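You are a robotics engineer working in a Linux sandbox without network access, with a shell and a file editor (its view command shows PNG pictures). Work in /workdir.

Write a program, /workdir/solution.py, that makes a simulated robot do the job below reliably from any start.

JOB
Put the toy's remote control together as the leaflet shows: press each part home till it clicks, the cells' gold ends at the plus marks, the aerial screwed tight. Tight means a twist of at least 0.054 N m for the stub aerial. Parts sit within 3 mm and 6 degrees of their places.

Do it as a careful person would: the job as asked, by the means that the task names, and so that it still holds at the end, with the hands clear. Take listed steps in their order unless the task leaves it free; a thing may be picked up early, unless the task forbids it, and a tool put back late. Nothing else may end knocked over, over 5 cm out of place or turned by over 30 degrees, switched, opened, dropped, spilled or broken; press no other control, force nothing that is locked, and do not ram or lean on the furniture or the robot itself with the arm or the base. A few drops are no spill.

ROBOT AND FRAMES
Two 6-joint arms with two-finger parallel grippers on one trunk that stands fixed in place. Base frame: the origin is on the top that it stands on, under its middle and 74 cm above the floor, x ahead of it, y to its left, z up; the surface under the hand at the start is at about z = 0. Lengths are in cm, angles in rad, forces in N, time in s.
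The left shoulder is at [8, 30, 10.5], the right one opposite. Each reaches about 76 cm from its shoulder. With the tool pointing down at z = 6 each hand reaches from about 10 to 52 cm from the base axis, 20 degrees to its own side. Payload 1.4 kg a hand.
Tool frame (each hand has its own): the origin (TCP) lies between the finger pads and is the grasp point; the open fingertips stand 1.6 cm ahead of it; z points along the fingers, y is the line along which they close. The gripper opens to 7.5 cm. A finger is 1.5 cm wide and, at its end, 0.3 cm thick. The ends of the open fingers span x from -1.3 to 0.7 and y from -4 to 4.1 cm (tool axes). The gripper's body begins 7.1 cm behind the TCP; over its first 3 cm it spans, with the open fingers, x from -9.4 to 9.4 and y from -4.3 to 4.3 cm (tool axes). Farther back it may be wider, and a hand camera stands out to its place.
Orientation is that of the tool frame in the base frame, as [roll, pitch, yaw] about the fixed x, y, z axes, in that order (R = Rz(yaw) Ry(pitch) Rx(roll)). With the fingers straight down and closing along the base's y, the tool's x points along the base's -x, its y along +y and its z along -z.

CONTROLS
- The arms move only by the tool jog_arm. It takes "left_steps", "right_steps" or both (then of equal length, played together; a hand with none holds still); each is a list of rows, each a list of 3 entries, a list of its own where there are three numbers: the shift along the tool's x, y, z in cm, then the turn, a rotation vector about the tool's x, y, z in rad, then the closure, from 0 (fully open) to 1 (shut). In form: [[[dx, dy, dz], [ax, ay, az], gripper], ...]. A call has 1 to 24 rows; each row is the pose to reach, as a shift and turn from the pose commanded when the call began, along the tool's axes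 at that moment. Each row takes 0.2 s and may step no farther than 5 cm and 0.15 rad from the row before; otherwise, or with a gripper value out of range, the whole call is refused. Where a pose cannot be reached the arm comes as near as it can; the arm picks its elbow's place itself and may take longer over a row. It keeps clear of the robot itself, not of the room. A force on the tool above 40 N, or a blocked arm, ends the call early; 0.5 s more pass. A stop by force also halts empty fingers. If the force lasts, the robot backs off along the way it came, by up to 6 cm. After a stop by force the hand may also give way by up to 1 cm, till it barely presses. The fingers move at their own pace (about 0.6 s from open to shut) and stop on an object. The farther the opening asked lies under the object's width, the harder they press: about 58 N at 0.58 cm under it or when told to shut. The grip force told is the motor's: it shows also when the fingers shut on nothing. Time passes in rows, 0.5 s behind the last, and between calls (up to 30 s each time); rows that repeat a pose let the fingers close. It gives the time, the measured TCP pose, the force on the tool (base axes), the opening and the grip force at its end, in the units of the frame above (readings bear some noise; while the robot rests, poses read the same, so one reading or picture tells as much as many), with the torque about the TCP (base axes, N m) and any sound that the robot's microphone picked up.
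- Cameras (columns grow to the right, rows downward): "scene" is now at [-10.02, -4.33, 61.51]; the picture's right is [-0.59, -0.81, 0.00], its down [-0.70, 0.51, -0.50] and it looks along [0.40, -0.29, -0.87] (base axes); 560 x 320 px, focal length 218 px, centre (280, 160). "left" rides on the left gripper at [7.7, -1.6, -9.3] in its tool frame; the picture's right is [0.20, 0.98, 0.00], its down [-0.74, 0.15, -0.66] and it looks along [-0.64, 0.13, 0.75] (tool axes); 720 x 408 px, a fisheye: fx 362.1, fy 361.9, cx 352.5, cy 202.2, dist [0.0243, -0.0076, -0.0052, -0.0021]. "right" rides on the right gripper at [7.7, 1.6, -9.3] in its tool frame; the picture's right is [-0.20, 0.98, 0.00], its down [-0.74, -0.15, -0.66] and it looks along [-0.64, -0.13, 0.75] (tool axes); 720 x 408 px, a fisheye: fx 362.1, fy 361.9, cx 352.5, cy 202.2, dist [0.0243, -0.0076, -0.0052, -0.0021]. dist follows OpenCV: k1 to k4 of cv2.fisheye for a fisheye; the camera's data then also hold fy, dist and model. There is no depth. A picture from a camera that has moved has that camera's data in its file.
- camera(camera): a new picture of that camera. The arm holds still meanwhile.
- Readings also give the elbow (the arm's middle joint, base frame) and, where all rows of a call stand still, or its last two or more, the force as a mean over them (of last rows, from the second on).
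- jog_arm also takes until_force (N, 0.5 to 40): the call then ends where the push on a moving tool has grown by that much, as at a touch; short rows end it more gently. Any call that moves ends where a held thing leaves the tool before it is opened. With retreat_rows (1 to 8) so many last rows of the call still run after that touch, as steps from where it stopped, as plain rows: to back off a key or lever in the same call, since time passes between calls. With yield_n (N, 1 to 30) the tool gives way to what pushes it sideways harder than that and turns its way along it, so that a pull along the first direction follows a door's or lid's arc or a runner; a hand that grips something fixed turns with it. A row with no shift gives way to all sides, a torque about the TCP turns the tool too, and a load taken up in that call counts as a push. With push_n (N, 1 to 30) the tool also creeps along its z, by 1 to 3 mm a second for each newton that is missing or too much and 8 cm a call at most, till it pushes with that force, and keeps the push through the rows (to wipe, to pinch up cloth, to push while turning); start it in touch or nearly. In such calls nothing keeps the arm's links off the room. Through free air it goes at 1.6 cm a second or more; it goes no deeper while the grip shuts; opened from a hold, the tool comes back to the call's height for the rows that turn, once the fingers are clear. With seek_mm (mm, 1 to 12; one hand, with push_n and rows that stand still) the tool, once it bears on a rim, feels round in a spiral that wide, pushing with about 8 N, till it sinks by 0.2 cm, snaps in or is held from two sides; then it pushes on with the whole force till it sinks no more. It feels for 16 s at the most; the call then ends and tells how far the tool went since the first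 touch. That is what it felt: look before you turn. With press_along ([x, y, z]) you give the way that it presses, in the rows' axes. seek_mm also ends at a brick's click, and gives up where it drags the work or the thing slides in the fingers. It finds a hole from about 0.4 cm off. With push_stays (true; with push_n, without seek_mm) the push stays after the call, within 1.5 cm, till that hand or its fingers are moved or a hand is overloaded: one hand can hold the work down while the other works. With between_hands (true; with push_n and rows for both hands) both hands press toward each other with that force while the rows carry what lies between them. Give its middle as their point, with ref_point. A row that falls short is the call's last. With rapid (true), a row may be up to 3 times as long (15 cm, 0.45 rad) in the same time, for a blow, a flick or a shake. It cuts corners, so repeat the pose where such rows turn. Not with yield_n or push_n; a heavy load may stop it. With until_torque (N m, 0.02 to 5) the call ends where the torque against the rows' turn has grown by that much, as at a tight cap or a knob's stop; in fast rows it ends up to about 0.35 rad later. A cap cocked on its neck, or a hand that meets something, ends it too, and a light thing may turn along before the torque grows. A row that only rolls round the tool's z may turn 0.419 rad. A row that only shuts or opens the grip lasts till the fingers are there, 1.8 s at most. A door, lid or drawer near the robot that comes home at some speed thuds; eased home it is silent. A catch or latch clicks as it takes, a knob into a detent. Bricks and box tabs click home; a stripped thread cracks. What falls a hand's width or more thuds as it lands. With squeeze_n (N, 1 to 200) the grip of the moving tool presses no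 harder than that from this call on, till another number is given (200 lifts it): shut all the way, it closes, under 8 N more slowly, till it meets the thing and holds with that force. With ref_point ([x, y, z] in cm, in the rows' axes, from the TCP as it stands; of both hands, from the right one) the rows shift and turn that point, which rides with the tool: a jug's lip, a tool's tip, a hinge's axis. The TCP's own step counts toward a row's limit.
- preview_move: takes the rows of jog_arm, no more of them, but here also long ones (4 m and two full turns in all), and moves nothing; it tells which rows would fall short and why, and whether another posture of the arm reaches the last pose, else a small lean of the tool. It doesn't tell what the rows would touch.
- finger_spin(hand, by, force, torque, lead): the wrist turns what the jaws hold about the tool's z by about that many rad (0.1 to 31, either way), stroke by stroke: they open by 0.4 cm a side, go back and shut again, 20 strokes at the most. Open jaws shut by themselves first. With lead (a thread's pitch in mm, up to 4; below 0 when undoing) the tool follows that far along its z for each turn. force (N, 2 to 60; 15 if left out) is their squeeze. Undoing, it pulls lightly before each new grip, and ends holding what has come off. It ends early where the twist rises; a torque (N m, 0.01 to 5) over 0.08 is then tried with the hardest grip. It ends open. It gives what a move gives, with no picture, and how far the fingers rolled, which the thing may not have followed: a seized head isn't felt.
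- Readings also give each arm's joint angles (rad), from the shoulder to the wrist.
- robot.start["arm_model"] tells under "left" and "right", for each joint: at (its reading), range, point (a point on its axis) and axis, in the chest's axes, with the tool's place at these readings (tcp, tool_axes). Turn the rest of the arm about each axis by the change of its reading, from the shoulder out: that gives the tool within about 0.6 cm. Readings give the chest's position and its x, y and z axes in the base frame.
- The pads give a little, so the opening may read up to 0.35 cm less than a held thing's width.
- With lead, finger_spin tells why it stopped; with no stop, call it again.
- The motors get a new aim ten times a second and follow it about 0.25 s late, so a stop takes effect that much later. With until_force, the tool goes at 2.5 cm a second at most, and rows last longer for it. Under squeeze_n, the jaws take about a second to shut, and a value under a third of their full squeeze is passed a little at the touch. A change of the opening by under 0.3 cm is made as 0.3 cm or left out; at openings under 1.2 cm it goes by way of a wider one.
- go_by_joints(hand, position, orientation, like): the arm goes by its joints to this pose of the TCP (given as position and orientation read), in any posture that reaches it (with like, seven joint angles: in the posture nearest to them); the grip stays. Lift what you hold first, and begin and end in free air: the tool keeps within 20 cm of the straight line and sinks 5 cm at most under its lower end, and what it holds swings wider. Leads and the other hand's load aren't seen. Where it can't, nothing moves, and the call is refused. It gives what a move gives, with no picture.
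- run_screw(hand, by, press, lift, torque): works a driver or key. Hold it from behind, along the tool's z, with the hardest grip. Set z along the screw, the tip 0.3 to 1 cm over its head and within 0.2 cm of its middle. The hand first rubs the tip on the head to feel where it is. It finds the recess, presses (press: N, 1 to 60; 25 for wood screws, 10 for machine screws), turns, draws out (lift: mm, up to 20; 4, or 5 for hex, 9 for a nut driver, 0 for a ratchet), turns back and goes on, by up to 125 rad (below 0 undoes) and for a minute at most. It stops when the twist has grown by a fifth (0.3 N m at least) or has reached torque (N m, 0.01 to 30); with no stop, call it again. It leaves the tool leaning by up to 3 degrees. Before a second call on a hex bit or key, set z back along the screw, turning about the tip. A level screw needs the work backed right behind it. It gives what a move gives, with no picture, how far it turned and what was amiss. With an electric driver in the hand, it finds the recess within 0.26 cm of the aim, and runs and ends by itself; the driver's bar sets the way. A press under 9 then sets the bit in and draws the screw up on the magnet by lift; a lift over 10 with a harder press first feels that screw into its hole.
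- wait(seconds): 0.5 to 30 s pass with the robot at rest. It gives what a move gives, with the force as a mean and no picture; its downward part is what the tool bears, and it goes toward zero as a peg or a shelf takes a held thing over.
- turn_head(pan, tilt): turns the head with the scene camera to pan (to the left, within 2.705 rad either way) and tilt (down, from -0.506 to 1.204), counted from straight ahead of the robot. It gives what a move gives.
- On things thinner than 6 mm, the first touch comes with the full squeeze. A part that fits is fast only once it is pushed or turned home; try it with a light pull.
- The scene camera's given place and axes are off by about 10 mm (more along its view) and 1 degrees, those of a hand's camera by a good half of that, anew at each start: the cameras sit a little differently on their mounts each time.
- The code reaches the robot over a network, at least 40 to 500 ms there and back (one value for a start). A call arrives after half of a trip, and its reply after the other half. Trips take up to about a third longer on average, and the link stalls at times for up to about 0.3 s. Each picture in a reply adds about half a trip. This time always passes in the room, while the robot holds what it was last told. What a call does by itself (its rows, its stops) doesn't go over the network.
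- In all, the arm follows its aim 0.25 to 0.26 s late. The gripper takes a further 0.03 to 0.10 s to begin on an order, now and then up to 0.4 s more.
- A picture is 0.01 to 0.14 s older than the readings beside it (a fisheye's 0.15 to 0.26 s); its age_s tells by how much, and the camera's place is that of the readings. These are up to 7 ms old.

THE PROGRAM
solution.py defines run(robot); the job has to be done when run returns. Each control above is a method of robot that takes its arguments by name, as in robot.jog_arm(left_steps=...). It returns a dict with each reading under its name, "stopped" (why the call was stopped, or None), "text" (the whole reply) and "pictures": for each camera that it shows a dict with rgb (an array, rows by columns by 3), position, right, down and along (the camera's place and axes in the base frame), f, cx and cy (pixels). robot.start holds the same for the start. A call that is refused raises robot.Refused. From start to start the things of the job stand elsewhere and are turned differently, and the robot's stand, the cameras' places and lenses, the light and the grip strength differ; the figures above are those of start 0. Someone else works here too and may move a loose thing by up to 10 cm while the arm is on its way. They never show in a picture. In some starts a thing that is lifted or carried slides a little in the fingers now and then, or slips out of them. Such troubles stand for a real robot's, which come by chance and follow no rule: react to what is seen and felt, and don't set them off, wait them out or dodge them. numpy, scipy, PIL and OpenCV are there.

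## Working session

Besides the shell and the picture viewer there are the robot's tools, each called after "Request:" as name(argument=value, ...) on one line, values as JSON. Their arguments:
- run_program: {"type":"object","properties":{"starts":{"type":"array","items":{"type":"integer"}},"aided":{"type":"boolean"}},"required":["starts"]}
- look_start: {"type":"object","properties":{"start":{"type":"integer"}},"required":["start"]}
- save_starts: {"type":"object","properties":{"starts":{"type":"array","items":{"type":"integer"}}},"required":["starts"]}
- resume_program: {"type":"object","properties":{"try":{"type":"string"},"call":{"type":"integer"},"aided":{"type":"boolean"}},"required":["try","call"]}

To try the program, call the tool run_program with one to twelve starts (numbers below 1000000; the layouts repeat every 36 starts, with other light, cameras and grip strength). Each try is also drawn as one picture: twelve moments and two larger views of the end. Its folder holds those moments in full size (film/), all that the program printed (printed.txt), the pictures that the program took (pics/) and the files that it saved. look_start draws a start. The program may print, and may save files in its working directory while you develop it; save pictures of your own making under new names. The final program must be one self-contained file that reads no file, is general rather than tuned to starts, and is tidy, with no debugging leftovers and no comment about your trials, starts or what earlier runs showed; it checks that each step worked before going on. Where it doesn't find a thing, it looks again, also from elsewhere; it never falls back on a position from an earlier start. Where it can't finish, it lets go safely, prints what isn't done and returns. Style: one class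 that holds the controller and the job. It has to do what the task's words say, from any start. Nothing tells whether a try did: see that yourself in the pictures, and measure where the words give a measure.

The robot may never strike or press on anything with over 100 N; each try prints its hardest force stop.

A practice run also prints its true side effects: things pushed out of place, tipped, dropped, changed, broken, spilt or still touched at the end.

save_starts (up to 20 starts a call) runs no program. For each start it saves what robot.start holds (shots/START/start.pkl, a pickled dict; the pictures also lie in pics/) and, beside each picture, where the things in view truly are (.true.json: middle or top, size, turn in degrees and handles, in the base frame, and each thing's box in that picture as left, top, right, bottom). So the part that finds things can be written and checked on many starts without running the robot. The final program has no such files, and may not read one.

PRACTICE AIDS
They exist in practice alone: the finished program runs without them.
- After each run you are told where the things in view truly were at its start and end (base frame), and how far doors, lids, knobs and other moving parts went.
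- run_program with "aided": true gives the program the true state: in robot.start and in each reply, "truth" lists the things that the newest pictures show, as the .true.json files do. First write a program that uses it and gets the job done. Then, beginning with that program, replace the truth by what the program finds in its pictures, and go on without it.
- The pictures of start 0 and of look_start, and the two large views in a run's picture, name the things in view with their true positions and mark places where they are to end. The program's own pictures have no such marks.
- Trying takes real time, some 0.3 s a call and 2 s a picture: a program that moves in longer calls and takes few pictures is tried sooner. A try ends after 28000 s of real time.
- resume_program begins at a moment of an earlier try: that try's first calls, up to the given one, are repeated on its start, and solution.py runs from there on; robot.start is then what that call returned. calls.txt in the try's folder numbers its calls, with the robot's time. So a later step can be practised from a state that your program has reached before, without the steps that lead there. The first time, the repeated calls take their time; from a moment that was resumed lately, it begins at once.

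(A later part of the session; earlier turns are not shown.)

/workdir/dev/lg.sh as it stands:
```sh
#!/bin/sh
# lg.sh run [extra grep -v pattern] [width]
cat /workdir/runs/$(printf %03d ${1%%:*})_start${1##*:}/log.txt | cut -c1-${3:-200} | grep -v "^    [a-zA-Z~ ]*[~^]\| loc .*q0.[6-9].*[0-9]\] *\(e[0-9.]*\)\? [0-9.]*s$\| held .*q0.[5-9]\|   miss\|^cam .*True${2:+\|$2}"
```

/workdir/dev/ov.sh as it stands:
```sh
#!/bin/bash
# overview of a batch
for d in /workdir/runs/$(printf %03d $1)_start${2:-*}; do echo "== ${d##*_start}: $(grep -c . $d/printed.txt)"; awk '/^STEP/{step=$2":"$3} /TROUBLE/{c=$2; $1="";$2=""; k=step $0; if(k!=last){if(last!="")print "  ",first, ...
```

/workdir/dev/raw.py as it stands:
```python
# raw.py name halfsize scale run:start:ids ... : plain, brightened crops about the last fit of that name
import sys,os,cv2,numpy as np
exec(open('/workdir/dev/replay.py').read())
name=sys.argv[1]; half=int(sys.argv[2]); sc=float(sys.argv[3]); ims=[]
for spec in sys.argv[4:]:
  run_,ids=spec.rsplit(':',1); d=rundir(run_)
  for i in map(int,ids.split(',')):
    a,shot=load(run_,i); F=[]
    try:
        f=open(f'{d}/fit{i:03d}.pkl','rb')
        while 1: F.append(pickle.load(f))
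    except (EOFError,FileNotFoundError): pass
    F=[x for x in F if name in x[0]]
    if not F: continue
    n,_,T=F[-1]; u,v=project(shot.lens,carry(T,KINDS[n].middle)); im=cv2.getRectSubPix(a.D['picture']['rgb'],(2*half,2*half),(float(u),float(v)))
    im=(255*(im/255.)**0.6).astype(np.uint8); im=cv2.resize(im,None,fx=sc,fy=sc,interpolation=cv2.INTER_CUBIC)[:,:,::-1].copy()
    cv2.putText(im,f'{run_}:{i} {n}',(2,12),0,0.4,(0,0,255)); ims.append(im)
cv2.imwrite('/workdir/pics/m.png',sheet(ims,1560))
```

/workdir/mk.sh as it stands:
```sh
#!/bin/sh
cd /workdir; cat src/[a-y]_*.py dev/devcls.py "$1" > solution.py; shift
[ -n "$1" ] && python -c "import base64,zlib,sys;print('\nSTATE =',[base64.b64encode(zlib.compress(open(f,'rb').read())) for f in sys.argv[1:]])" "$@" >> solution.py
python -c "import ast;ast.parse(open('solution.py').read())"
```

```bash
cd /workdir && dev/lg.sh 82:238 | awk '/^STEP 13/{f=1} /^STEP 14/{f=0} f' | grep -v "^   floor\|^   hold\|^   grip\|^   twist\|press" | sed -E 's/([0-9]\.[0-9]{2})[0-9]+/\1/g' | cut -c1-170 | head -70; grep "twist" runs/082_start238/log.txt | awk '{printf "%s:%s ", $2,$3}'
```

```text
STEP 13 aerial CHECKPOINT 503
   plan c506 ('aerial', 'right', (4.44), (4.44), None)
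   touch c515 -5.23 -13.01 0.56 179.57 1.14 -60.39 F 0.8 -0.1 4.0 o 2.96
 held 525 aerial () q0.47 s0.65 n72 d [-0.06, 0.01, -0.01] [0.5, 0.5, 0.0] open 1.28
   touch c531 7.3 1.35 3.41 -0.1 -0.06 59.91 F -0.4 -0.3 5.6 o 1.28
   TAP c532 7.31 1.43 3.47 0.05 -0.37 59.94 F -0.4 -0.3 5.6 o 1.28
      truth [([7.3, 1.44, 7.0], [3.4, 10.6], -120, 1)]
   touch c534 6.83 1.2 2.97 -0.04 0.01 60.21 F -0.9 -1.0 5.6 o 1.28
   TAP c535 6.85 1.09 2.98 -0.04 0.17 60.25 F -0.9 -1.0 5.6 o 1.28
      truth [([6.84, 1.25, 6.6], [3.0, 10.2], -120, 0)]
   pull c540 ((-0.02), [(0.77), (0.08)])
   sticks True [([6.75, 1.3, 7.7], [4.0, 11.3], -120, 0)]
   regrip [([6.79, 1.16, 6.6], [3.0, 10.2], -162, 0)] [28.57, -10.1, 0.09, 0.02, -0.41, -149.6]
   regrip [([6.77, 1.18, 6.6], [3.0, 10.2], 140, 0)] [28.5, -10.2, 0.09, -0.03, -0.27, -149.01]
   regrip [([6.79, 1.16, 6.5], [2.9, 10.1], 84, 0)] [28.57, -10.23, 0.1, -0.1, -0.24, -149.56]
   regrip [([6.79, 1.16, 6.5], [2.9, 10.1], 27, 0)] [28.57, -10.27, 0.12, -0.02, -0.31, -149.66]
   regrip [([6.79, 1.16, 6.5], [2.9, 10.1], -30, 0)] [28.56, -10.29, 0.11, 0.12, -0.27, -149.68]
   regrip [([6.79, 1.16, 6.5], [2.9, 10.1], -87, 0)] [28.6, -10.3, 0.08, 0.02, -0.23, -149.91]
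   regrip [([6.86, 1.23, 6.5], [2.9, 10.1], -143, 0)] [28.67, -10.38, 0.06, -0.07, -0.25, -150.67]
   regrip [([6.79, 1.26, 6.5], [2.9, 10.1], 161, 0)] [28.76, -10.48, 0.07, -0.03, -0.31, -151.28]
   regrip [([6.79, 1.26, 6.5], [2.9, 10.1], 104, 0)] [28.83, -10.51, 0.07, 0.02, -0.17, -151.69]
   regrip [([6.79, 1.26, 6.5], [2.9, 10.1], 46, 0)] [28.86, -10.56, 0.07, -0.09, -0.19, -151.89]
   regrip [([6.74, 1.17, 6.4], [2.8, 10.0], -11, 0)] [28.79, -10.5, 0.07, -0.08, -0.12, -151.54]
   regrip [([6.83, 1.13, 6.4], [2.8, 10.0], -68, 0)] [28.82, -10.6, 0.08, -0.02, -0.13, -151.78]
   regrip [([6.74, 1.17, 6.4], [2.8, 10.0], -124, 0)] [28.87, -10.65, 0.05, -0.18, -0.22, -152.09]
   regrip [([6.79, 1.26, 6.4], [2.8, 10.0], 179, 0)] [28.9, -10.6, 0.06, -0.07, -0.1, -152.09]
   regrip [([6.83, 1.13, 6.4], [2.8, 10.0], 122, 0)] [28.92, -10.67, 0.06, -0.14, -0.04, -151.96]
   regrip [([6.81, 1.25, 6.4], [2.8, 10.0], 66, 0)] [28.92, -10.78, 0.04, -0.01, -0.05, -152.54]
   regrip [([6.81, 1.25, 6.4], [2.8, 10.0], 9, 0)] [28.98, -10.8, 0.05, -0.14, -0.07, -152.98]
   regrip [([6.76, 1.16, 6.4], [2.8, 10.0], -48, 0)] [28.99, -10.83, 0.02, -0.06, -0.08, -153.16]
   regrip [([6.83, 1.23, 6.3], [2.7, 9.9], -103, 0)] [29.07, -10.92, 0.03, -0.15, -0.11, -153.9]
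   regrip [([6.77, 1.26, 6.3], [2.7, 9.9], -160, 0)] [29.12, -10.97, 0.01, -0.22, -0.11, -154.41]
   regrip [([6.72, 1.17, 6.3], [2.7, 9.9], 144, 0)] [29.12, -11.06, 0.04, -0.13, -0.04, -154.78]
   regrip [([6.77, 1.26, 6.3], [2.7, 9.9], 87, 0)] [29.09, -11.11, 0.05, -0.07, -0.1, -154.92]
   regrip [([6.86, 1.22, 6.3], [2.7, 9.9], 30, 0)] [29.07, -11.14, 0.04, -0.08, -0.08, -154.7]
   regrip [([6.81, 1.13, 6.3], [2.7, 9.9], -27, 0)] [29.07, -11.31, 0.03, -0.03, -0.13, -155.13]
   regrip [([6.81, 1.13, 6.3], [2.7, 9.9], -83, 0)] [29.1, -11.38, 0.05, -0.09, -0.16, -154.93]
   regrip [([6.81, 1.13, 6.3], [2.7, 9.9], -94, 0)] [29.1, -11.42, 0.03, -0.01, -0.1, -155.06]
   free c895 [ 0.01  0.01 -0.    0.    0.02  0.02  0.01  0.02]
   regrip [([6.82, 1.25, 6.3], [2.7, 9.9], -119, 0)] [29.58, -12.15, 0.05, -0.19, 0.09, -161.62]
 loc 1021 r case q0.55 s0.58 n525 [30.77, -16.87, 0.34, -0.01, 2.33, 159.11] e0.2 1.3s
   regrip [([6.8, 1.2, 6.3], [2.7, 9.9], -120, 0)] [30.77, -16.87, 0.34, -0.01, 2.33, 159.11]
   TROUBLE c1029 the aerial is not tight
      at tighten:2389 < fit_part:2406
   regrip [([6.8, 1.2, 6.3], [2.7, 9.9], -120, 0)] [30.75, -16.68, 0.11, -0.16, 0.44, 160.05]
   free c1044 [ 0.01  0.01 -0.    0.    0.02  0.02  0.01  0.02]
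DONE aerial calls 556 cpu 20 t 1676 [([6.8, 1.2, 6.3], [2.7, 9.9], -120, 0)]
   ALSO [([0.09, 1.2, 1.9], [1.2, 2.7], 0, 0)] [([4.18, 1.09, 3.9], [3.3, 4.5], -13, 0), ([-4.05, 1.19, 3.9], [3.3, 4.5], -2, 0)] [([0.0, 3.4], 0)]
c905:0 c914:0 c923:0 c932:0.021 c941:0.054 c950:0.054 c970:0.054 c979:0.054 c988:0.054 c997:0.054 c1006:0.054 c1015:0.054 c1054:0.111 
```

```bash
cd /workdir && grep -h -B3 "passed its limit" runs/082_start238/log.txt | cut -c1-150; grep -l "passed its limit" runs/0[678]*/log.txt | wc -l; for f in $(grep -l "passed its limit" runs/0[678]*/log.txt); do echo $f; grep -B2 "passed its limit" $f | cut -c1-110 | head -6; done
```

```text
 loc 452 r knob q0.93 s0.65 n141 [10.56, -36.12, 0.31, 0.25, 1.21, -6.15] e0.4 0.1s
   touch c457 28.44 13.32 0.76 157.34 -33.4 -17.62 F 3.9 0.6 5.5 o 2.37
   floor c457 0.2214248044660776
   !! c462 stopped in row 1 (right hand): the force on the tool passed its limit at 40 N (the readings are from after the stop); the commanded pose is
2
runs/081_start226/log.txt
   hold c212 [-0.02, -0.11, -0.03] [-0.1, 0.3, 0.1]
   touch c217 3.99 -8.36 1.52 -83.9 -0.47 149.96 F -1.9 -0.9 5.0 o 1.9
   !! c218 stopped in row 1 (right hand): the force on the tool passed its limit at 40 N (the readings are fro
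runs/082_start238/log.txt
   touch c457 28.44 13.32 0.76 157.34 -33.4 -17.62 F 3.9 0.6 5.5 o 2.37
   floor c457 0.2214248044660776
   !! c462 stopped in row 1 (right hand): the force on the tool passed its limit at 40 N (the readings are fro
```

```bash
cd /workdir && ./mk.sh dev/none.py
```

```text
(no output)
```

Request:
run_program(starts=[240,241,242,243,244,245,246,247,248,249,250,251], aided=true)

```text
start 240: the program ran to its end; ended at 1579 s after 1026 calls; force stops 0; side effects: none; picture: runs/084_start240/film.png
truly, at the start (base frame, cm): remote control case middle [23.4, -31.8, 1.7], turned -154.0 degrees; horn button middle [28.3, -68.8, 0.9], turned 158.0 degrees; battery cell middle [30.8, -8.2, 0.7], turned 165.0 degrees; battery cell middle [13.3, -10.9, 1.3], turned 86.0 degrees; circuit board middle [20.8, -9.3, 2.0], turned -89.0 degrees; lever switch middle [20.1, -22.5, 1.0], turned 66.0 degrees; lever switch middle [40.1, -52.1, 1.0], turned 59.0 degrees; radio module middle [18.8, -66.2, 0.5], turned 73.0 degrees; face cover middle [16.2, -45.4, 0.7], turned -147.0 degrees; lever knob middle [37.8, -28.1, 0.6], turned 172.0 degrees; lever knob middle [27.0, -17.7, 0.6], turned 38.0 degrees; stub aerial middle [14.7, -16.2, 4.2], turned -89.0 degrees; battery cover middle [37.8, -17.6, 0.6], turned -101.0 degrees; remote control leaflet middle [60.1, -28.0, 13.3], turned -86.0 degrees; core pin holder middle [31.0, 51.5, 1.0], turned -90.0 degrees; parts rest middle [17.6, -10.4, 0.8], turned -89.0 degrees
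truly, at the end (base frame, cm): remote control case middle [24.6, 6.2, 1.7], turned -50.0 degrees; horn button middle [25.5, 6.9, 2.2], turned 72.0 degrees; battery cell middle [21.3, 7.1, 1.4], turned -49.0 degrees; lever switch middle [22.8, 10.0, 2.7], turned -49.0 degrees; face cover middle [25.5, 6.9, 1.9], turned -50.0 degrees; lever knob middle [22.8, 10.0, 3.9], turned -96.0 degrees; lever knob middle [28.1, 3.7, 3.9], turned -108.0 degrees; stub aerial middle [29.8, 1.7, 6.3], turned 15.0 degrees; battery cover middle [23.1, 4.9, 1.8], turned -50.0 degrees; parts rest middle [17.6, -10.4, 0.8], turned -89.0 degrees; core pin holder middle [31.0, 51.5, 1.0], turned -90.0 degrees; mould leaflet middle [52.4, 72.0, 13.3], turned -90.0 degrees; mould bolster middle [27.8, 72.0, 2.7], turned -90.0 degrees

start 241: the program ran to its end; ended at 1551 s after 1078 calls; force stops 0; side effects: none; picture: runs/084_start241/film.png
truly, at the start (base frame, cm): remote control case middle [32.3, 6.2, 1.7], turned -4.0 degrees; horn button middle [37.1, -27.5, 0.9], turned -15.0 degrees; battery cell middle [16.2, 31.4, 0.7], turned -97.0 degrees; battery cell middle [23.2, 28.0, 0.7], turned -129.0 degrees; circuit board middle [39.9, 28.1, 2.0], turned -86.0 degrees; lever switch middle [26.0, -36.6, 1.0], turned 26.0 degrees; lever switch middle [45.4, -3.3, 1.0], turned -114.0 degrees; radio module middle [16.6, -20.1, 0.5], turned 58.0 degrees; face cover middle [17.8, -0.4, 0.7], turned -85.0 degrees; lever knob middle [28.5, -1.9, 0.6], turned -68.0 degrees; lever knob middle [37.9, -17.6, 0.6], turned 11.0 degrees; stub aerial middle [34.2, 21.0, 4.2], turned -86.0 degrees; battery cover middle [39.4, -9.2, 0.6], turned -175.0 degrees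; parts rest middle [36.8, 26.9, 0.8], turned -86.0 degrees; remote control leaflet middle [60.9, -6.9, 13.3], turned -89.0 degrees
truly, at the end (base frame, cm): remote control case middle [28.8, 14.4, 1.7], turned -57.0 degrees; horn button middle [29.8, 15.1, 2.2], turned -89.0 degrees; lever switch middle [32.0, 11.7, 2.7], turned -146.0 degrees; face cover middle [29.8, 15.1, 1.9], turned -57.0 degrees; lever knob middle [32.0, 11.7, 3.9], turned -174.0 degrees; lever knob middle [27.5, 18.5, 3.9], turned 70.0 degrees; stub aerial middle [33.6, 9.4, 6.3], turned -142.0 degrees; battery cover middle [27.2, 13.4, 1.8], turned 123.0 degrees; parts rest middle [36.8, 26.9, 0.8], turned -86.0 degrees; remote control leaflet middle [60.9, -6.9, 13.3], turned -89.0 degrees

start 242: the program ran to its end; ended at 2249 s after 1186 calls; force stops 0; side effects: none; picture: runs/084_start242/film.png
truly, at the start (base frame, cm): remote control case middle [17.0, -45.0, 1.7], turned 96.0 degrees; horn button middle [30.5, -26.3, 0.9], turned 165.0 degrees; battery cell middle [27.6, -3.8, 1.3], turned -28.0 degrees; battery cell middle [10.6, 0.3, 0.7], turned 114.0 degrees; circuit board middle [37.0, -2.6, 2.0], turned -95.0 degrees; lever switch middle [13.3, -21.9, 1.0], turned -88.0 degrees; lever switch middle [43.2, -36.4, 1.0], turned 113.0 degrees; radio module middle [37.4, -35.7, 0.5], turned -3.0 degrees; face cover middle [25.6, -65.0, 0.7], turned -97.0 degrees; lever knob middle [27.5, -19.1, 0.6], turned 7.0 degrees; stub aerial middle [30.3, -8.8, 4.2], turned -95.0 degrees; battery cover middle [23.1, -23.3, 0.6], turned 91.0 degrees; remote control leaflet middle [61.1, -22.7, 13.3], turned -89.0 degrees; core pin holder middle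 [31.0, 51.5, 1.0], turned -90.0 degrees; parts rest middle [33.7, -3.3, 0.8], turned -95.0 degrees; mould leaflet middle [52.4, 72.0, 13.3], turned -90.0 degrees
truly, at the end (base frame, cm): remote control case middle [22.1, -0.2, 1.7], turned -118.0 degrees; horn button middle [23.1, -0.8, 2.2], turned 101.0 degrees; battery cell middle [19.1, -1.8, 1.4], turned -118.0 degrees; battery cell middle [21.7, 3.2, 1.4], turned -117.0 degrees; lever switch middle [25.0, 2.9, 2.7], turned -118.0 degrees; face cover middle [23.2, -0.7, 1.9], turned -118.0 degrees; lever knob middle [21.2, -4.4, 3.9], turned -47.0 degrees; lever knob middle [25.0, 2.9, 3.9], turned -146.0 degrees; stub aerial middle [20.0, -6.8, 6.3], turned 117.0 degrees; battery cover middle [20.4, 0.7, 1.8], turned 62.0 degrees; parts rest middle [33.8, -3.3, 0.8], turned -95.0 degrees; core pin holder middle [31.0, 51.5, 1.0], turned -90.0 degrees

start 243: the program ran to its end; ended at 5727 s after 1901 calls; force stops 0; side effects: none; picture: runs/084_start243/film.png
truly, at the start (base frame, cm): remote control case middle [14.6, -8.0, 1.7], turned -157.0 degrees; horn button middle [26.0, -13.7, 0.9], turned 99.0 degrees; battery cell middle [10.5, 17.9, 0.7], turned 33.0 degrees; battery cell middle [21.8, 30.2, 0.7], turned 51.0 degrees; circuit board middle [29.2, 12.7, 2.0], turned -91.0 degrees; radio module middle [13.5, -20.3, 0.5], turned 125.0 degrees; face cover middle [15.8, -45.3, 0.7], turned -133.0 degrees; lever knob middle [31.6, -14.2, 0.6], turned 55.0 degrees; lever knob middle [23.6, -29.7, 0.6], turned -165.0 degrees; stub aerial middle [22.8, 6.1, 4.2], turned -91.0 degrees; battery cover middle [26.9, -22.0, 0.6], turned -159.0 degrees; parts rest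 middle [26.0, 11.8, 0.8], turned -91.0 degrees; remote control leaflet middle [56.1, -0.4, 13.3], turned -90.0 degrees; core pin holder middle [26.0, 66.5, 1.0], turned -90.0 degrees
truly, at the end (base frame, cm): remote control case middle [20.4, -7.8, 1.7], turned -180.0 degrees; battery cell middle [10.5, 17.9, 0.7], turned 33.0 degrees; battery cell middle [21.8, 30.2, 0.7], turned 51.0 degrees; circuit board middle [20.3, -9.7, 1.8], turned -180.0 degrees; lever switch middle [27.3, 0.4, 1.0], turned 164.0 degrees; lever switch middle [18.9, -34.6, 1.0], turned -163.0 degrees; radio module middle [13.5, -20.3, 0.5], turned 125.0 degrees; face cover middle [15.8, -45.3, 0.7], turned -133.0 degrees; stub aerial middle [22.8, 6.1, 4.2], turned -91.0 degrees; battery cover middle [26.9, -22.0, 0.6], turned -159.0 degrees; parts rest middle [26.0, 11.8, 0.8], turned -91.0 degrees; remote control leaflet middle [56.1, -0.4, 13.3], turned -90.0 degrees
ENOUGH

start 244: the program ran to its end; ended at 1683 s after 1037 calls; force stops 0; side effects: none; picture: runs/084_start244/film.png
truly, at the start (base frame, cm): remote control case middle [34.7, -6.7, 1.7], turned 130.0 degrees; horn button middle [49.9, -26.0, 0.9], turned -87.0 degrees; battery cell middle [11.3, -4.7, 0.7], turned 10.0 degrees; battery cell middle [5.2, 16.5, 0.7], turned -12.0 degrees; circuit board middle [19.1, 14.4, 2.0], turned -42.0 degrees; lever switch middle [42.9, -22.8, 1.0], turned -119.0 degrees; lever switch middle [33.2, 5.0, 1.0], turned 168.0 degrees; radio module middle [13.8, -22.4, 0.5], turned -106.0 degrees; face cover middle [35.9, -47.4, 0.7], turned 75.0 degrees; lever knob middle [24.0, -15.9, 0.6], turned 163.0 degrees; lever knob middle [30.2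, -13.0, 0.6], turned 127.0 degrees; stub aerial middle [20.0, 5.2, 4.2], turned -42.0 degrees; battery cover middle [51.3, -20.1, 0.6], turned -38.0 degrees; parts rest middle [17.7, 11.4, 0.8], turned -42.0 degrees; remote control leaflet middle [53.4, 13.0, 13.3], turned -44.0 degrees
truly, at the end (base frame, cm): remote control case middle [26.5, -6.6, 1.7], turned -157.0 degrees; horn button middle [26.9, -7.7, 2.2], turned 44.0 degrees; battery cell middle [23.2, -5.9, 1.4], turned -158.0 degrees; battery cell middle [28.3, -3.8, 1.3], turned -155.0 degrees; lever switch middle [30.7, -6.1, 2.7], turned -68.0 degrees; lever switch middle [23.2, -9.3, 2.7], turned -67.0 degrees; face cover middle [27.0, -7.7, 1.9], turned -157.0 degrees; lever knob middle [23.2, -9.2, 3.9], turned 9.0 degrees; lever knob middle [30.7, -6.1, 3.9], turned -49.0 degrees; stub aerial middle [20.7, -10.3, 6.3], turned -41.0 degrees; battery cover middle [25.8, -4.8, 1.8], turned 23.0 degrees; parts rest middle [17.7, 11.4, 0.8], turned -42.0 degrees; remote control leaflet middle [53.2, 12.7, 13.3], turned -44.0 degrees

start 245: the program ran to its end; ended at 1536 s after 997 calls; force stops 0; side effects: none; picture: runs/084_start245/film.png
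truly, at the start (base frame, cm): remote control case middle [19.2, 9.8, 1.7], turned 63.0 degrees; battery cell middle [38.4, 37.0, 0.7], turned 93.0 degrees; circuit board middle [31.8, 30.7, 2.0], turned -92.0 degrees; lever switch middle [41.4, -6.2, 1.0], turned -21.0 degrees; lever switch middle [32.1, -5.0, 1.0], turned 92.0 degrees; radio module middle [36.1, -14.4, 0.5], turned -131.0 degrees; face cover middle [30.1, -26.8, 0.7], turned -175.0 degrees; lever knob middle [31.1, 16.9, 0.6], turned 87.0 degrees; lever knob middle [37.7, -33.9, 0.6], turned -93.0 degrees; stub aerial middle [25.3, 24.2, 4.2], turned -92.0 degrees; battery cover middle [35.1, 7.8, 0.6], turned 48.0 degrees; parts rest middle [28.6, 29.9, 0.8], turned -92.0 degrees; remote control leaflet middle [59.0, 7.4, 13.3], turned -93.0 degrees
truly, at the end (base frame, cm): remote control case middle [22.2, 10.6, 1.7], turned -56.0 degrees; horn button middle [23.2, 11.2, 2.2], turned -121.0 degrees; lever switch middle [20.8, 14.6, 2.7], turned -145.0 degrees; lever switch middle [25.5, 7.9, 2.7], turned -57.0 degrees; face cover middle [23.2, 11.3, 1.9], turned -56.0 degrees; lever knob middle [25.5, 7.9, 3.9], turned 125.0 degrees; lever knob middle [20.8, 14.6, 3.9], turned 119.0 degrees; stub aerial middle [27.0, 5.7, 6.3], turned -93.0 degrees; battery cover middle [20.6, 9.5, 1.8], turned 124.0 degrees; parts rest middle [28.6, 29.9, 0.8], turned -93.0 degrees; remote control leaflet middle [59.0, 7.4, 13.3], turned -93.0 degrees

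start 246: the program ran to its end; ended at 1615 s after 1093 calls; force stops 0; side effects: none; picture: runs/084_start246/film.png
truly, at the start (base frame, cm): remote control case middle [31.0, -11.2, 1.7], turned -96.0 degrees; horn button middle [28.7, -26.6, 0.9], turned -50.0 degrees; battery cell middle [9.4, 13.1, 1.1], turned 27.0 degrees; battery cell middle [35.3, 19.8, 0.7], turned -150.0 degrees; circuit board middle [20.9, 10.5, 2.0], turned -79.0 degrees; lever switch middle [17.8, -14.0, 1.0], turned 175.0 degrees; radio module middle [28.9, -36.7, 0.5], turned 19.0 degrees; face cover middle [36.1, -28.9, 0.7], turned 87.0 degrees; stub aerial middle [16.1, 2.7, 4.2], turned -79.0 degrees; battery cover middle [44.9, -28.2, 0.6], turned -93.0 degrees; remote control leaflet middle [60.0, -21.2, 13.3], turned -86.0 degrees; parts rest middle [18.0, 9.0, 0.8], turned -79.0 degrees; core pin holder middle [31.0, 61.5, 1.0], turned -90.0 degrees
truly, at the end (base frame, cm): remote control case middle [26.5, -3.4, 1.7], turned -154.0 degrees; horn button middle [27.0, -4.4, 2.2], turned -116.0 degrees; battery cell middle [28.1, -0.5, 1.3], turned -153.0 degrees; battery cell middle [23.1, -2.9, 1.4], turned -155.0 degrees; lever switch middle [30.6, -2.6, 2.7], turned -155.0 degrees; face cover middle [27.0, -4.5, 1.9], turned -154.0 degrees; lever knob middle [30.6, -2.6, 3.9], turned 164.0 degrees; lever knob middle [23.3, -6.2, 3.9], turned -23.0 degrees; stub aerial middle [20.9, -7.5, 6.3], turned -89.0 degrees; battery cover middle [25.6, -1.7, 1.8], turned -154.0 degrees; parts rest middle [18.0, 9.0, 0.8], turned -79.0 degrees; core pin holder middle [31.0, 61.5, 1.0], turned -90.0 degrees; remote control leaflet middle [60.0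, -21.2, 13.3], turned -86.0 degrees

start 247: the program ran to its end; ended at 1355 s after 917 calls; force stops 0; side effects: none; picture: runs/084_start247/film.png
truly, at the start (base frame, cm): remote control case middle [28.4, -24.7, 1.7], turned 68.0 degrees; horn button middle [44.1, -26.6, 0.9], turned -120.0 degrees; battery cell middle [36.1, -1.1, 1.3], turned -1.0 degrees; battery cell middle [34.5, 13.9, 0.7], turned -155.0 degrees; circuit board middle [41.3, 2.9, 2.0], turned -86.0 degrees; lever switch middle [39.7, -22.9, 1.0], turned -75.0 degrees; lever switch middle [38.7, -35.5, 1.0], turned -6.0 degrees; radio module middle [25.3, -45.6, 0.5], turned -41.0 degrees; face cover middle [13.6, -16.3, 0.7], turned -67.0 degrees; lever knob middle [10.7, -49.3, 0.6], turned -54.0 degrees; stub aerial middle [35.6, -4.2, 4.2], turned -86.0 degrees; battery cover middle [35.5, -57.7, 0.6], turned -175.0 degrees; remote control leaflet middle [61.0, -20.9, 13.3], turned -89.0 degrees; core pin holder middle [31.0, 51.5, 1.0], turned -90.0 degrees; parts rest middle [38.2, 1.7, 0.8], turned -86.0 degrees; mould leaflet middle [52.4, 72.0, 13.3], turned -90.0 degrees
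truly, at the end (base frame, cm): remote control case middle [18.7, 7.9, 1.7], turned -42.0 degrees; horn button middle [19.5, 8.8, 2.2], turned -99.0 degrees; battery cell middle [15.4, 8.4, 1.4], turned -42.0 degrees; battery cell middle [19.5, 4.7, 1.4], turned -43.0 degrees; lever switch middle [16.5, 11.6, 2.7], turned 49.0 degrees; face cover middle [19.6, 8.8, 1.9], turned -42.0 degrees; lever knob middle [16.5, 11.6, 3.9], turned 61.0 degrees; lever knob middle [22.6, 6.0, 3.9], turned 71.0 degrees; stub aerial middle [24.6, 4.3, 6.3], turned 62.0 degrees; battery cover middle [17.5, 6.5, 1.8], turned -42.0 degrees; parts rest middle [38.2, 1.7, 0.8], turned -87.0 degrees; core pin holder middle [31.0, 51.5, 1.0], turned -90.0 degrees

start 248: the program ran to its end; ended at 1860 s after 1105 calls; force stops 0; side effects: none; picture: runs/084_start248/film.png
truly, at the start (base frame, cm): remote control case middle [22.9, -12.8, 1.7], turned 106.0 degrees; horn button middle [25.2, -24.8, 0.9], turned 128.0 degrees; battery cell middle [6.4, 7.4, 0.7], turned -58.0 degrees; battery cell middle [31.1, 21.3, 0.7], turned 132.0 degrees; circuit board middle [36.8, 6.4, 2.0], turned -105.0 degrees; lever switch middle [13.5, 0.6, 1.0], turned 11.0 degrees; lever switch middle [37.5, -11.3, 1.0], turned -139.0 degrees; face cover middle [35.9, -50.7, 0.7], turned 167.0 degrees; lever knob middle [33.6, -24.3, 0.6], turned -83.0 degrees; stub aerial middle [29.1, 1.4, 4.2], turned -105.0 degrees; battery cover middle [44.8, -21.0, 0.6], turned -113.0 degrees; parts rest middle [33.4, 6.3, 0.8], turned -105.0 degrees; remote control leaflet middle [61.2, -5.4, 13.3], turned -87.0 degrees; core pin holder middle [31.0, 61.5, 1.0], turned -90.0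 degrees
truly, at the end (base frame, cm): remote control case middle [20.1, -11.2, 1.7], turned 171.0 degrees; horn button middle [19.9, -12.3, 2.2], turned 24.0 degrees; lever switch middle [23.9, -13.0, 2.7], turned 80.0 degrees; face cover middle [19.9, -12.4, 1.9], turned 171.0 degrees; lever knob middle [23.9, -13.0, 3.9], turned 70.0 degrees; lever knob middle [15.8, -11.7, 3.9], turned 121.0 degrees; stub aerial middle [13.2, -11.4, 6.3], turned 125.0 degrees; battery cover middle [20.4, -9.3, 1.8], turned -9.0 degrees; parts rest middle [33.4, 6.2, 0.8], turned -105.0 degrees; remote control leaflet middle [61.2, -5.4, 13.3], turned -87.0 degrees

start 249: the program ran to its end; ended at 1443 s after 970 calls; force stops 0; side effects: none; picture: runs/084_start249/film.png
truly, at the start (base frame, cm): remote control case middle [35.6, -0.8, 1.7], turned 19.0 degrees; horn button middle [14.1, -23.8, 0.9], turned 159.0 degrees; battery cell middle [12.7, 18.9, 0.7], turned -160.0 degrees; battery cell middle [30.2, 19.2, 1.3], turned -14.0 degrees; circuit board middle [37.6, 22.7, 2.0], turned -82.0 degrees; lever switch middle [9.5, -44.6, 1.0], turned 71.0 degrees; lever switch middle [23.5, 2.8, 1.0], turned -164.0 degrees; radio module middle [42.2, -11.0, 0.5], turned 95.0 degrees; face cover middle [30.2, -38.9, 0.7], turned -82.0 degrees; lever knob middle [24.4, -7.5, 0.6], turned -21.0 degrees; lever knob middle [29.7, -9.4, 0.6], turned -51.0 degrees; stub aerial middle [32.4, 15.1, 4.2], turned -82.0 degrees; battery cover middle [40.1, -21.4, 0.6], turned -156.0 degrees; parts rest middle [34.6, 21.3, 0.8], turned -82.0 degrees; remote control leaflet middle [60.0, -10.1, 13.3], turned -92.0 degrees; core pin holder middle [31.0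, 71.5, 1.0], turned -90.0 degrees
truly, at the end (base frame, cm): remote control case middle [13.2, -2.4, 1.7], turned 12.0 degrees; horn button middle [13.0, -1.2, 2.2], turned 178.0 degrees; lever switch middle [9.0, -2.1, 2.7], turned -168.0 degrees; lever switch middle [17.0, -0.4, 2.7], turned 12.0 degrees; face cover middle [12.9, -1.2, 1.9], turned 12.0 degrees; lever knob middle [17.0, -0.4, 3.9], turned -8.0 degrees; lever knob middle [9.0, -2.1, 3.9], turned 24.0 degrees; stub aerial middle [19.6, 0.2, 6.3], turned -91.0 degrees; battery cover middle [13.6, -4.3, 1.8], turned 12.0 degrees; parts rest middle [34.6, 21.3, 0.8], turned -82.0 degrees

start 250: the program ran to its end; ended at 1439 s after 1003 calls; force stops 0; side effects: none; picture: runs/084_start250/film.png
truly, at the start (base frame, cm): remote control case middle [30.2, 1.7, 1.7], turned 171.0 degrees; horn button middle [9.5, -2.3, 0.9], turned -78.0 degrees; battery cell middle [-2.8, 21.5, 0.7], turned -81.0 degrees; battery cell middle [21.5, 31.0, 0.7], turned 63.0 degrees; circuit board middle [26.1, 19.2, 2.0], turned -73.0 degrees; lever switch middle [4.0, -12.1, 1.0], turned 107.0 degrees; lever switch middle [16.3, -7.3, 1.0], turned -147.0 degrees; radio module middle [11.2, -9.9, 0.5], turned 139.0 degrees; face cover middle [18.8, -28.6, 0.7], turned 79.0 degrees; lever knob middle [6.8, -17.3, 0.6], turned -67.0 degrees; lever knob middle [36.4, 13.0, 0.6], turned -38.0 degrees; stub aerial middle [22.1, 10.9, 4.2], turned -73.0 degrees; battery cover middle [7.6, 10.6, 0.6], turned 84.0 degrees; parts rest middle [23.3, 17.4, 0.8], turned -73.0 degrees; remote control leaflet middle [52.9, 2.5, 13.3], turned -94.0 degrees
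truly, at the end (base frame, cm): remote control case middle [23.4, -1.3, 1.7], turned -38.0 degrees; horn button middle [24.1, -0.4, 2.2], turned -16.0 degrees; battery cell middle [20.0, -1.1, 1.4], turned -38.0 degrees; lever switch middle [20.8, 2.1, 2.7], turned 142.0 degrees; face cover middle [24.1, -0.4, 1.9], turned -38.0 degrees; lever knob middle [20.8, 2.1, 3.9], turned 177.0 degrees; lever knob middle [27.3, -2.9, 3.9], turned 103.0 degrees; stub aerial middle [29.5, -4.5, 6.3], turned -16.0 degrees; battery cover middle [22.2, -2.8, 1.8], turned 142.0 degrees; parts rest middle [23.3, 17.4, 0.8], turned -73.0 degrees; remote control leaflet middle [52.9, 2.5, 13.3], turned -94.0 degrees

start 251: the program ran to its end; ended at 1428 s after 940 calls; force stops 0; side effects: none; picture: runs/084_start251/film.png
truly, at the start (base frame, cm): remote control case middle [29.2, 10.7, 1.7], turned -26.0 degrees; horn button middle [48.1, -21.7, 0.9], turned 38.0 degrees; battery cell middle [38.2, 30.8, 0.7], turned -154.0 degrees; battery cell middle [34.3, 42.3, 0.7], turned 133.0 degrees; circuit board middle [32.7, 30.0, 2.0], turned -90.0 degrees; lever switch middle [16.3, 3.4, 1.0], turned -141.0 degrees; lever switch middle [41.0, 0.0, 1.0], turned 100.0 degrees; radio module middle [35.7, -25.7, 0.5], turned -84.0 degrees; face cover middle [24.3, -15.2, 0.7], turned -54.0 degrees; lever knob middle [36.9, -15.2, 0.6], turned -15.0 degrees; lever knob middle [27.1, 1.4, 0.6], turned 5.0 degrees; stub aerial middle [26.5, 23.2, 4.2], turned -90.0 degrees; battery cover middle [43.0, 14.8, 0.6], turned -106.0 degrees; parts rest middle [29.5, 29.0, 0.8], turned -90.0 degrees; remote control leaflet middle [60.3, 12.3, 13.3], turned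 -95.0 degrees
truly, at the end (base frame, cm): remote control case middle [30.2, 12.0, 1.7], turned -35.0 degrees; horn button middle [30.9, 12.9, 2.2], turned -27.0 degrees; lever switch middle [27.6, 15.3, 2.7], turned 54.0 degrees; lever switch middle [34.3, 10.6, 2.7], turned -35.0 degrees; face cover middle [30.9, 13.0, 1.9], turned -35.0 degrees; lever knob middle [27.6, 15.3, 3.9], turned 35.0 degrees; lever knob middle [34.2, 10.6, 3.9], turned -90.0 degrees; stub aerial middle [36.5, 9.0, 6.3], turned -150.0 degrees; battery cover middle [29.1, 10.4, 1.8], turned 145.0 degrees; parts rest middle [29.5, 29.0, 0.8], turned -90.0 degrees; remote control leaflet middle [60.3, 12.3, 13.3], turned -95.0 degrees; core pin holder middle [31.0, 81.5, 1.0], turned -90.0 degrees
```

```bash
cd /workdir; dev/ov.sh 84; dev/lg.sh 84:243 | awk '/^STEP 5/{f=1} f' | grep -v "^   floor\|^   hold\|rest\|battery\|face" | sed -E 's/([0-9]\.[0-9]{2})[0-9]+/\1/g' | cut -c1-150 | head -70
```

```text
== 240: 0
== 241: 0
   c370 9:module  a pose is out of reach x1
== 242: 0
   c217 6:switch  the case is not where it was x1
== 243: 1
   SLIP board [20.31, -8.84, 3.04, 0.15, -0.44, -179.9] since grip 20.3
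   LANDED [([20.3, -9.7, 1.8], [0.3, 3.3], -180.0, 60)]
   c133 5:board  the board has slipped out x1
   c323 5:board  the board is lost x5
== 244: 0
   c315 8:button  the grip on the button failed x1
== 245: 0
== 246: 0
   SLIP case [31.11, -11.53, 4.53, -0.72, -0.92, -96.43] since grip 1.6
   LANDED [([31.2, -11.1, 1.7], [0.0, 3.4], -95.0, 0)]
   c65 4:settle_case  the case has slipped out x1
   SLIP lying switch [35.87, -17.8, 14.86, 18.17, 21.71, -126.62] since grip 10.8
   LANDED [([36.5, -14.8, 0.7], [-0.7, 2.2], -125.0, 115)]
   c221 7:switch  the lying switch has slipped out x1
   SLIP switch [30.79, 2.61, 5.34, -0.57, -0.04, -84.25] since grip 6.5
   LANDED [([30.7, 6.3, 0.7], [-0.7, 2.2], -65.0, 115)]
   c289 7:switch  the switch has slipped out x1
   SLIP knob [15.82, -18.58, 7.0, -0.1, 0.71, 84.88] since grip 4.3
   LANDED [([10.7, -17.9, 0.7], [-0.1, 1.6], -94.0, 90)]
   c523 11:knob  the knob has slipped out x1
   c534 11:knob  the lying knob has been moved x1
== 247: 0
   c1 0:calibrate_camera  the left fingers can't be made out x1
== 248: 0
   c266 7:switch  the switch has fallen another way x1
== 249: 0
   c945 16:battery  a pose is out of reach x1
== 250: 0
== 251: 0
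STEP 5 board CHECKPOINT 103
   plan c105 ('board', 'right', (0.62), (0.0), None)
   touch c115 -8.75 -18.91 1.92 -179.99 12.43 88.55 F 0.8 1.8 3.3 o 2.58
   grip c121 1.68 55.5 [-0.6, -1.1, 0.4]
   !! c133 stopped in row 4 (right hand): the held thing left the tool; the commanded pose is now the measured one ['stopped in row 4 (right hand): th
   TROUBLE c133 the board has slipped out
   SLIP board [20.31, -8.84, 3.04, 0.15, -0.44, -179.9] since grip 20.3
      at jog:1044 < jog:2629 < stroke:1818 < tap:1852 < insert:1871 < bring:2339 < fit_part:2417
   LANDED [([20.3, -9.7, 1.8], [0.3, 3.3], -180.0, 60)]
 loc 139 r board None 2.8s
 loc 141 r board q0.53 s0.43 n245 [20.47, -9.64, 1.76, -15.76, -0.06, -179.92] e0.2 3.0s
 loc 144 l board None 2.2s
 loc 147 r board None 2.6s
 loc 149 r board None 2.9s
 loc 159 r board q0.51 s0.57 n84 [20.18, -9.93, 2.16, -2.69, 7.85, 173.55] e0.3 1.3s
 loc 162 r board None 3.0s
 loc 164 r board q0.55 s0.36 n235 [20.32, -9.69, 1.78, -4.34, 0.23, -180.0] e0.0 2.9s
 loc 167 l board None 2.0s
 loc 170 r board None 2.6s
 loc 172 r board q0.54 s0.37 n264 [20.23, -9.67, 1.81, -4.18, -1.72, -178.83] e0.1 2.8s
 loc 175 r case None 0.1s
 loc 177 l case None 0.1s
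 loc 183 l case None 0.1s
 loc 185 r case None 0.1s
 loc 187 l case None 0.1s
 loc 189 r case None 0.1s
 loc 192 r case None 0.1s
 loc 196 l case None 0.1s
 loc 207 r case None 0.2s
 loc 207 r case None 0.2s
 loc 209 l case None 0.1s
 loc 216 l case None 0.1s
 loc 218 r case None 0.1s
 loc 218 r case None 0.1s
 loc 227 l case None 0.1s
 loc 231 l case None 0.1s
 loc 236 r case None 0.1s
 loc 238 r case None 0.1s
 loc 240 l case None 0.1s
 loc 244 l case None 0.1s
 loc 247 r case None 0.2s
 loc 249 l case None 0.1s
 loc 255 l case None 0.1s
 loc 260 l case None 0.2s
 loc 269 l case None 0.1s
 loc 271 r case None 0.1s
 loc 277 l case q0.48 s0.44 n259 [20.11, -7.62, 0.34, 1.61, -1.33, 178.76] e0.3 0.2s
 loc 279 r case None 0.1s
 loc 281 r case None 0.1s
 loc 285 r case None 0.1s
 loc 287 r case None 0.1s
 loc 291 r case None 0.1s
 loc 293 l case None 0.1s
 loc 295 r case None 0.1s
 loc 297 l case None 0.1s
 loc 299 r case None 0.1s
 loc 303 r case None 0.1s
 loc 306 r case None 0.2s
 loc 306 r case None 0.2s
 loc 313 r case None 0.1s
 loc 315 l case None 0.1s
 loc 317 r case None 0.1s
 loc 319 l case q0.47 s0.43 n305 [20.17, -7.93, 0.13, 0.05, 0.03, -179.71] e0.3 0.2s
 loc 319 l case None 0.2s
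 loc 321 l case None 0.1s
 loc 323 r case None 0.1s
   TROUBLE c323 the board is lost
      at find:2199 < bring:2331 < fit_part:2417
 loc 337 r case None 0.1s
 loc 339 r case None 0.1s
```

```bash
cd /workdir && python dev/raw.py board 110 2.3 84:243:141,159,164,172; grep -c . runs/084_start243/log.txt; grep " board q" runs/084_start243/log.txt | sed -n 1,30p | cut -c1-110
```

```text
1723
 loc 46 r board q0.56 s0.58 n154 [29.28, 12.89, 1.3, 0.06, 0.58, -90.67] e0.2 0.8s
 loc 48 l board q0.68 s0.67 n262 [29.08, 12.68, 1.42, -0.6, 0.18, -91.94] e0.1 0.2s
 loc 50 r board q0.80 s0.67 n295 [29.1, 12.68, 1.37, 0.31, 0.41, -91.01] e0.1 0.1s
 loc 52 l board q0.86 s0.75 n388 [29.24, 12.58, 1.45, 0.1, -0.53, -91.39] e0.1 0.1s
 loc 56 r board q0.76 s0.63 n240 [28.99, 12.75, 1.28, 0.16, 0.11, -91.02] e0.2 0.1s
 loc 60 r board q0.84 s0.63 n294 [29.0, 12.69, 1.44, 0.03, 0.09, -91.13] e0.2 0.1s
 loc 105 l board q0.87 s0.81 n458 [29.01, 12.56, 1.51, -0.01, -0.19, -91.84] e0.2 0.1s
 loc 109 r board q0.87 s0.77 n466 [28.85, 12.66, 1.52, -0.09, 0.63, -91.2] e0.4 0.1s
 loc 112 r board q0.86 s0.81 n503 [28.94, 12.74, 1.61, -0.02, 0.74, -91.14] e0.3 0.1s
 loc 141 r board q0.53 s0.43 n245 [20.47, -9.64, 1.76, -15.76, -0.06, -179.92] e0.2 3.0s
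 loc 159 r board q0.51 s0.57 n84 [20.18, -9.93, 2.16, -2.69, 7.85, 173.55] e0.3 1.3s
 loc 164 r board q0.55 s0.36 n235 [20.32, -9.69, 1.78, -4.34, 0.23, -180.0] e0.0 2.9s
 loc 172 r board q0.54 s0.37 n264 [20.23, -9.67, 1.81, -4.18, -1.72, -178.83] e0.1 2.8s
 loc 543 r board q0.56 s0.52 n46 [17.64, -5.33, 1.3, -20.43, 3.52, -60.35] e5.1 WRONG 1.3s
 loc 727 r board q0.56 s0.56 n50 [20.37, -10.56, 3.01, -8.47, -11.56, -171.4] e0.9 0.9s
 loc 731 r board q0.49 s0.45 n219 [20.31, -9.66, 1.69, -12.04, -0.27, 179.82] e0.1 2.3s
 loc 855 r board q0.54 s0.57 n60 [19.03, -12.37, 3.52, -17.88, -5.94, -171.98] e3.1 WRONG 1.0s
 loc 860 r board q0.47 s0.45 n202 [20.31, -9.63, 1.77, -16.56, -0.56, -179.64] e0.1 2.8s
 loc 927 r board q0.52 s0.65 n62 [20.84, -11.75, 3.55, -16.28, -9.93, -167.81] e2.3 1.3s
 loc 931 r board q0.48 s0.45 n195 [20.31, -9.67, 1.81, -13.04, -0.18, 179.93] e0.1 3.0s
 loc 1147 r board q0.59 s0.60 n74 [20.6, -10.86, 3.07, -17.48, -17.03, -163.11] e1.4 1.4s
 loc 1151 r board q0.51 s0.44 n220 [20.3, -9.65, 1.77, -10.55, -0.06, -179.62] e0.1 3.3s
 loc 1863 r board q0.60 s0.61 n57 [21.25, -12.91, 4.5, -12.52, -9.56, -168.0] e3.5 WRONG 1.3s
 loc 1867 r board q0.48 s0.44 n187 [20.36, -9.57, 1.69, -10.96, 0.08, -179.91] e0.1 3.2s
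 loc 1875 r board q0.55 s0.36 n259 [20.23, -9.55, 1.8, -5.04, -1.56, -178.9] e0.1 3.1s
 loc 1896 r board q0.51 s0.67 n88 [20.34, -9.78, 2.03, -20.62, -11.79, -168.96] e0.3 1.4s
 loc 1900 r board q0.55 s0.41 n233 [20.4, -9.58, 1.84, -15.47, -0.23, -179.61] e0.1 3.0s
```

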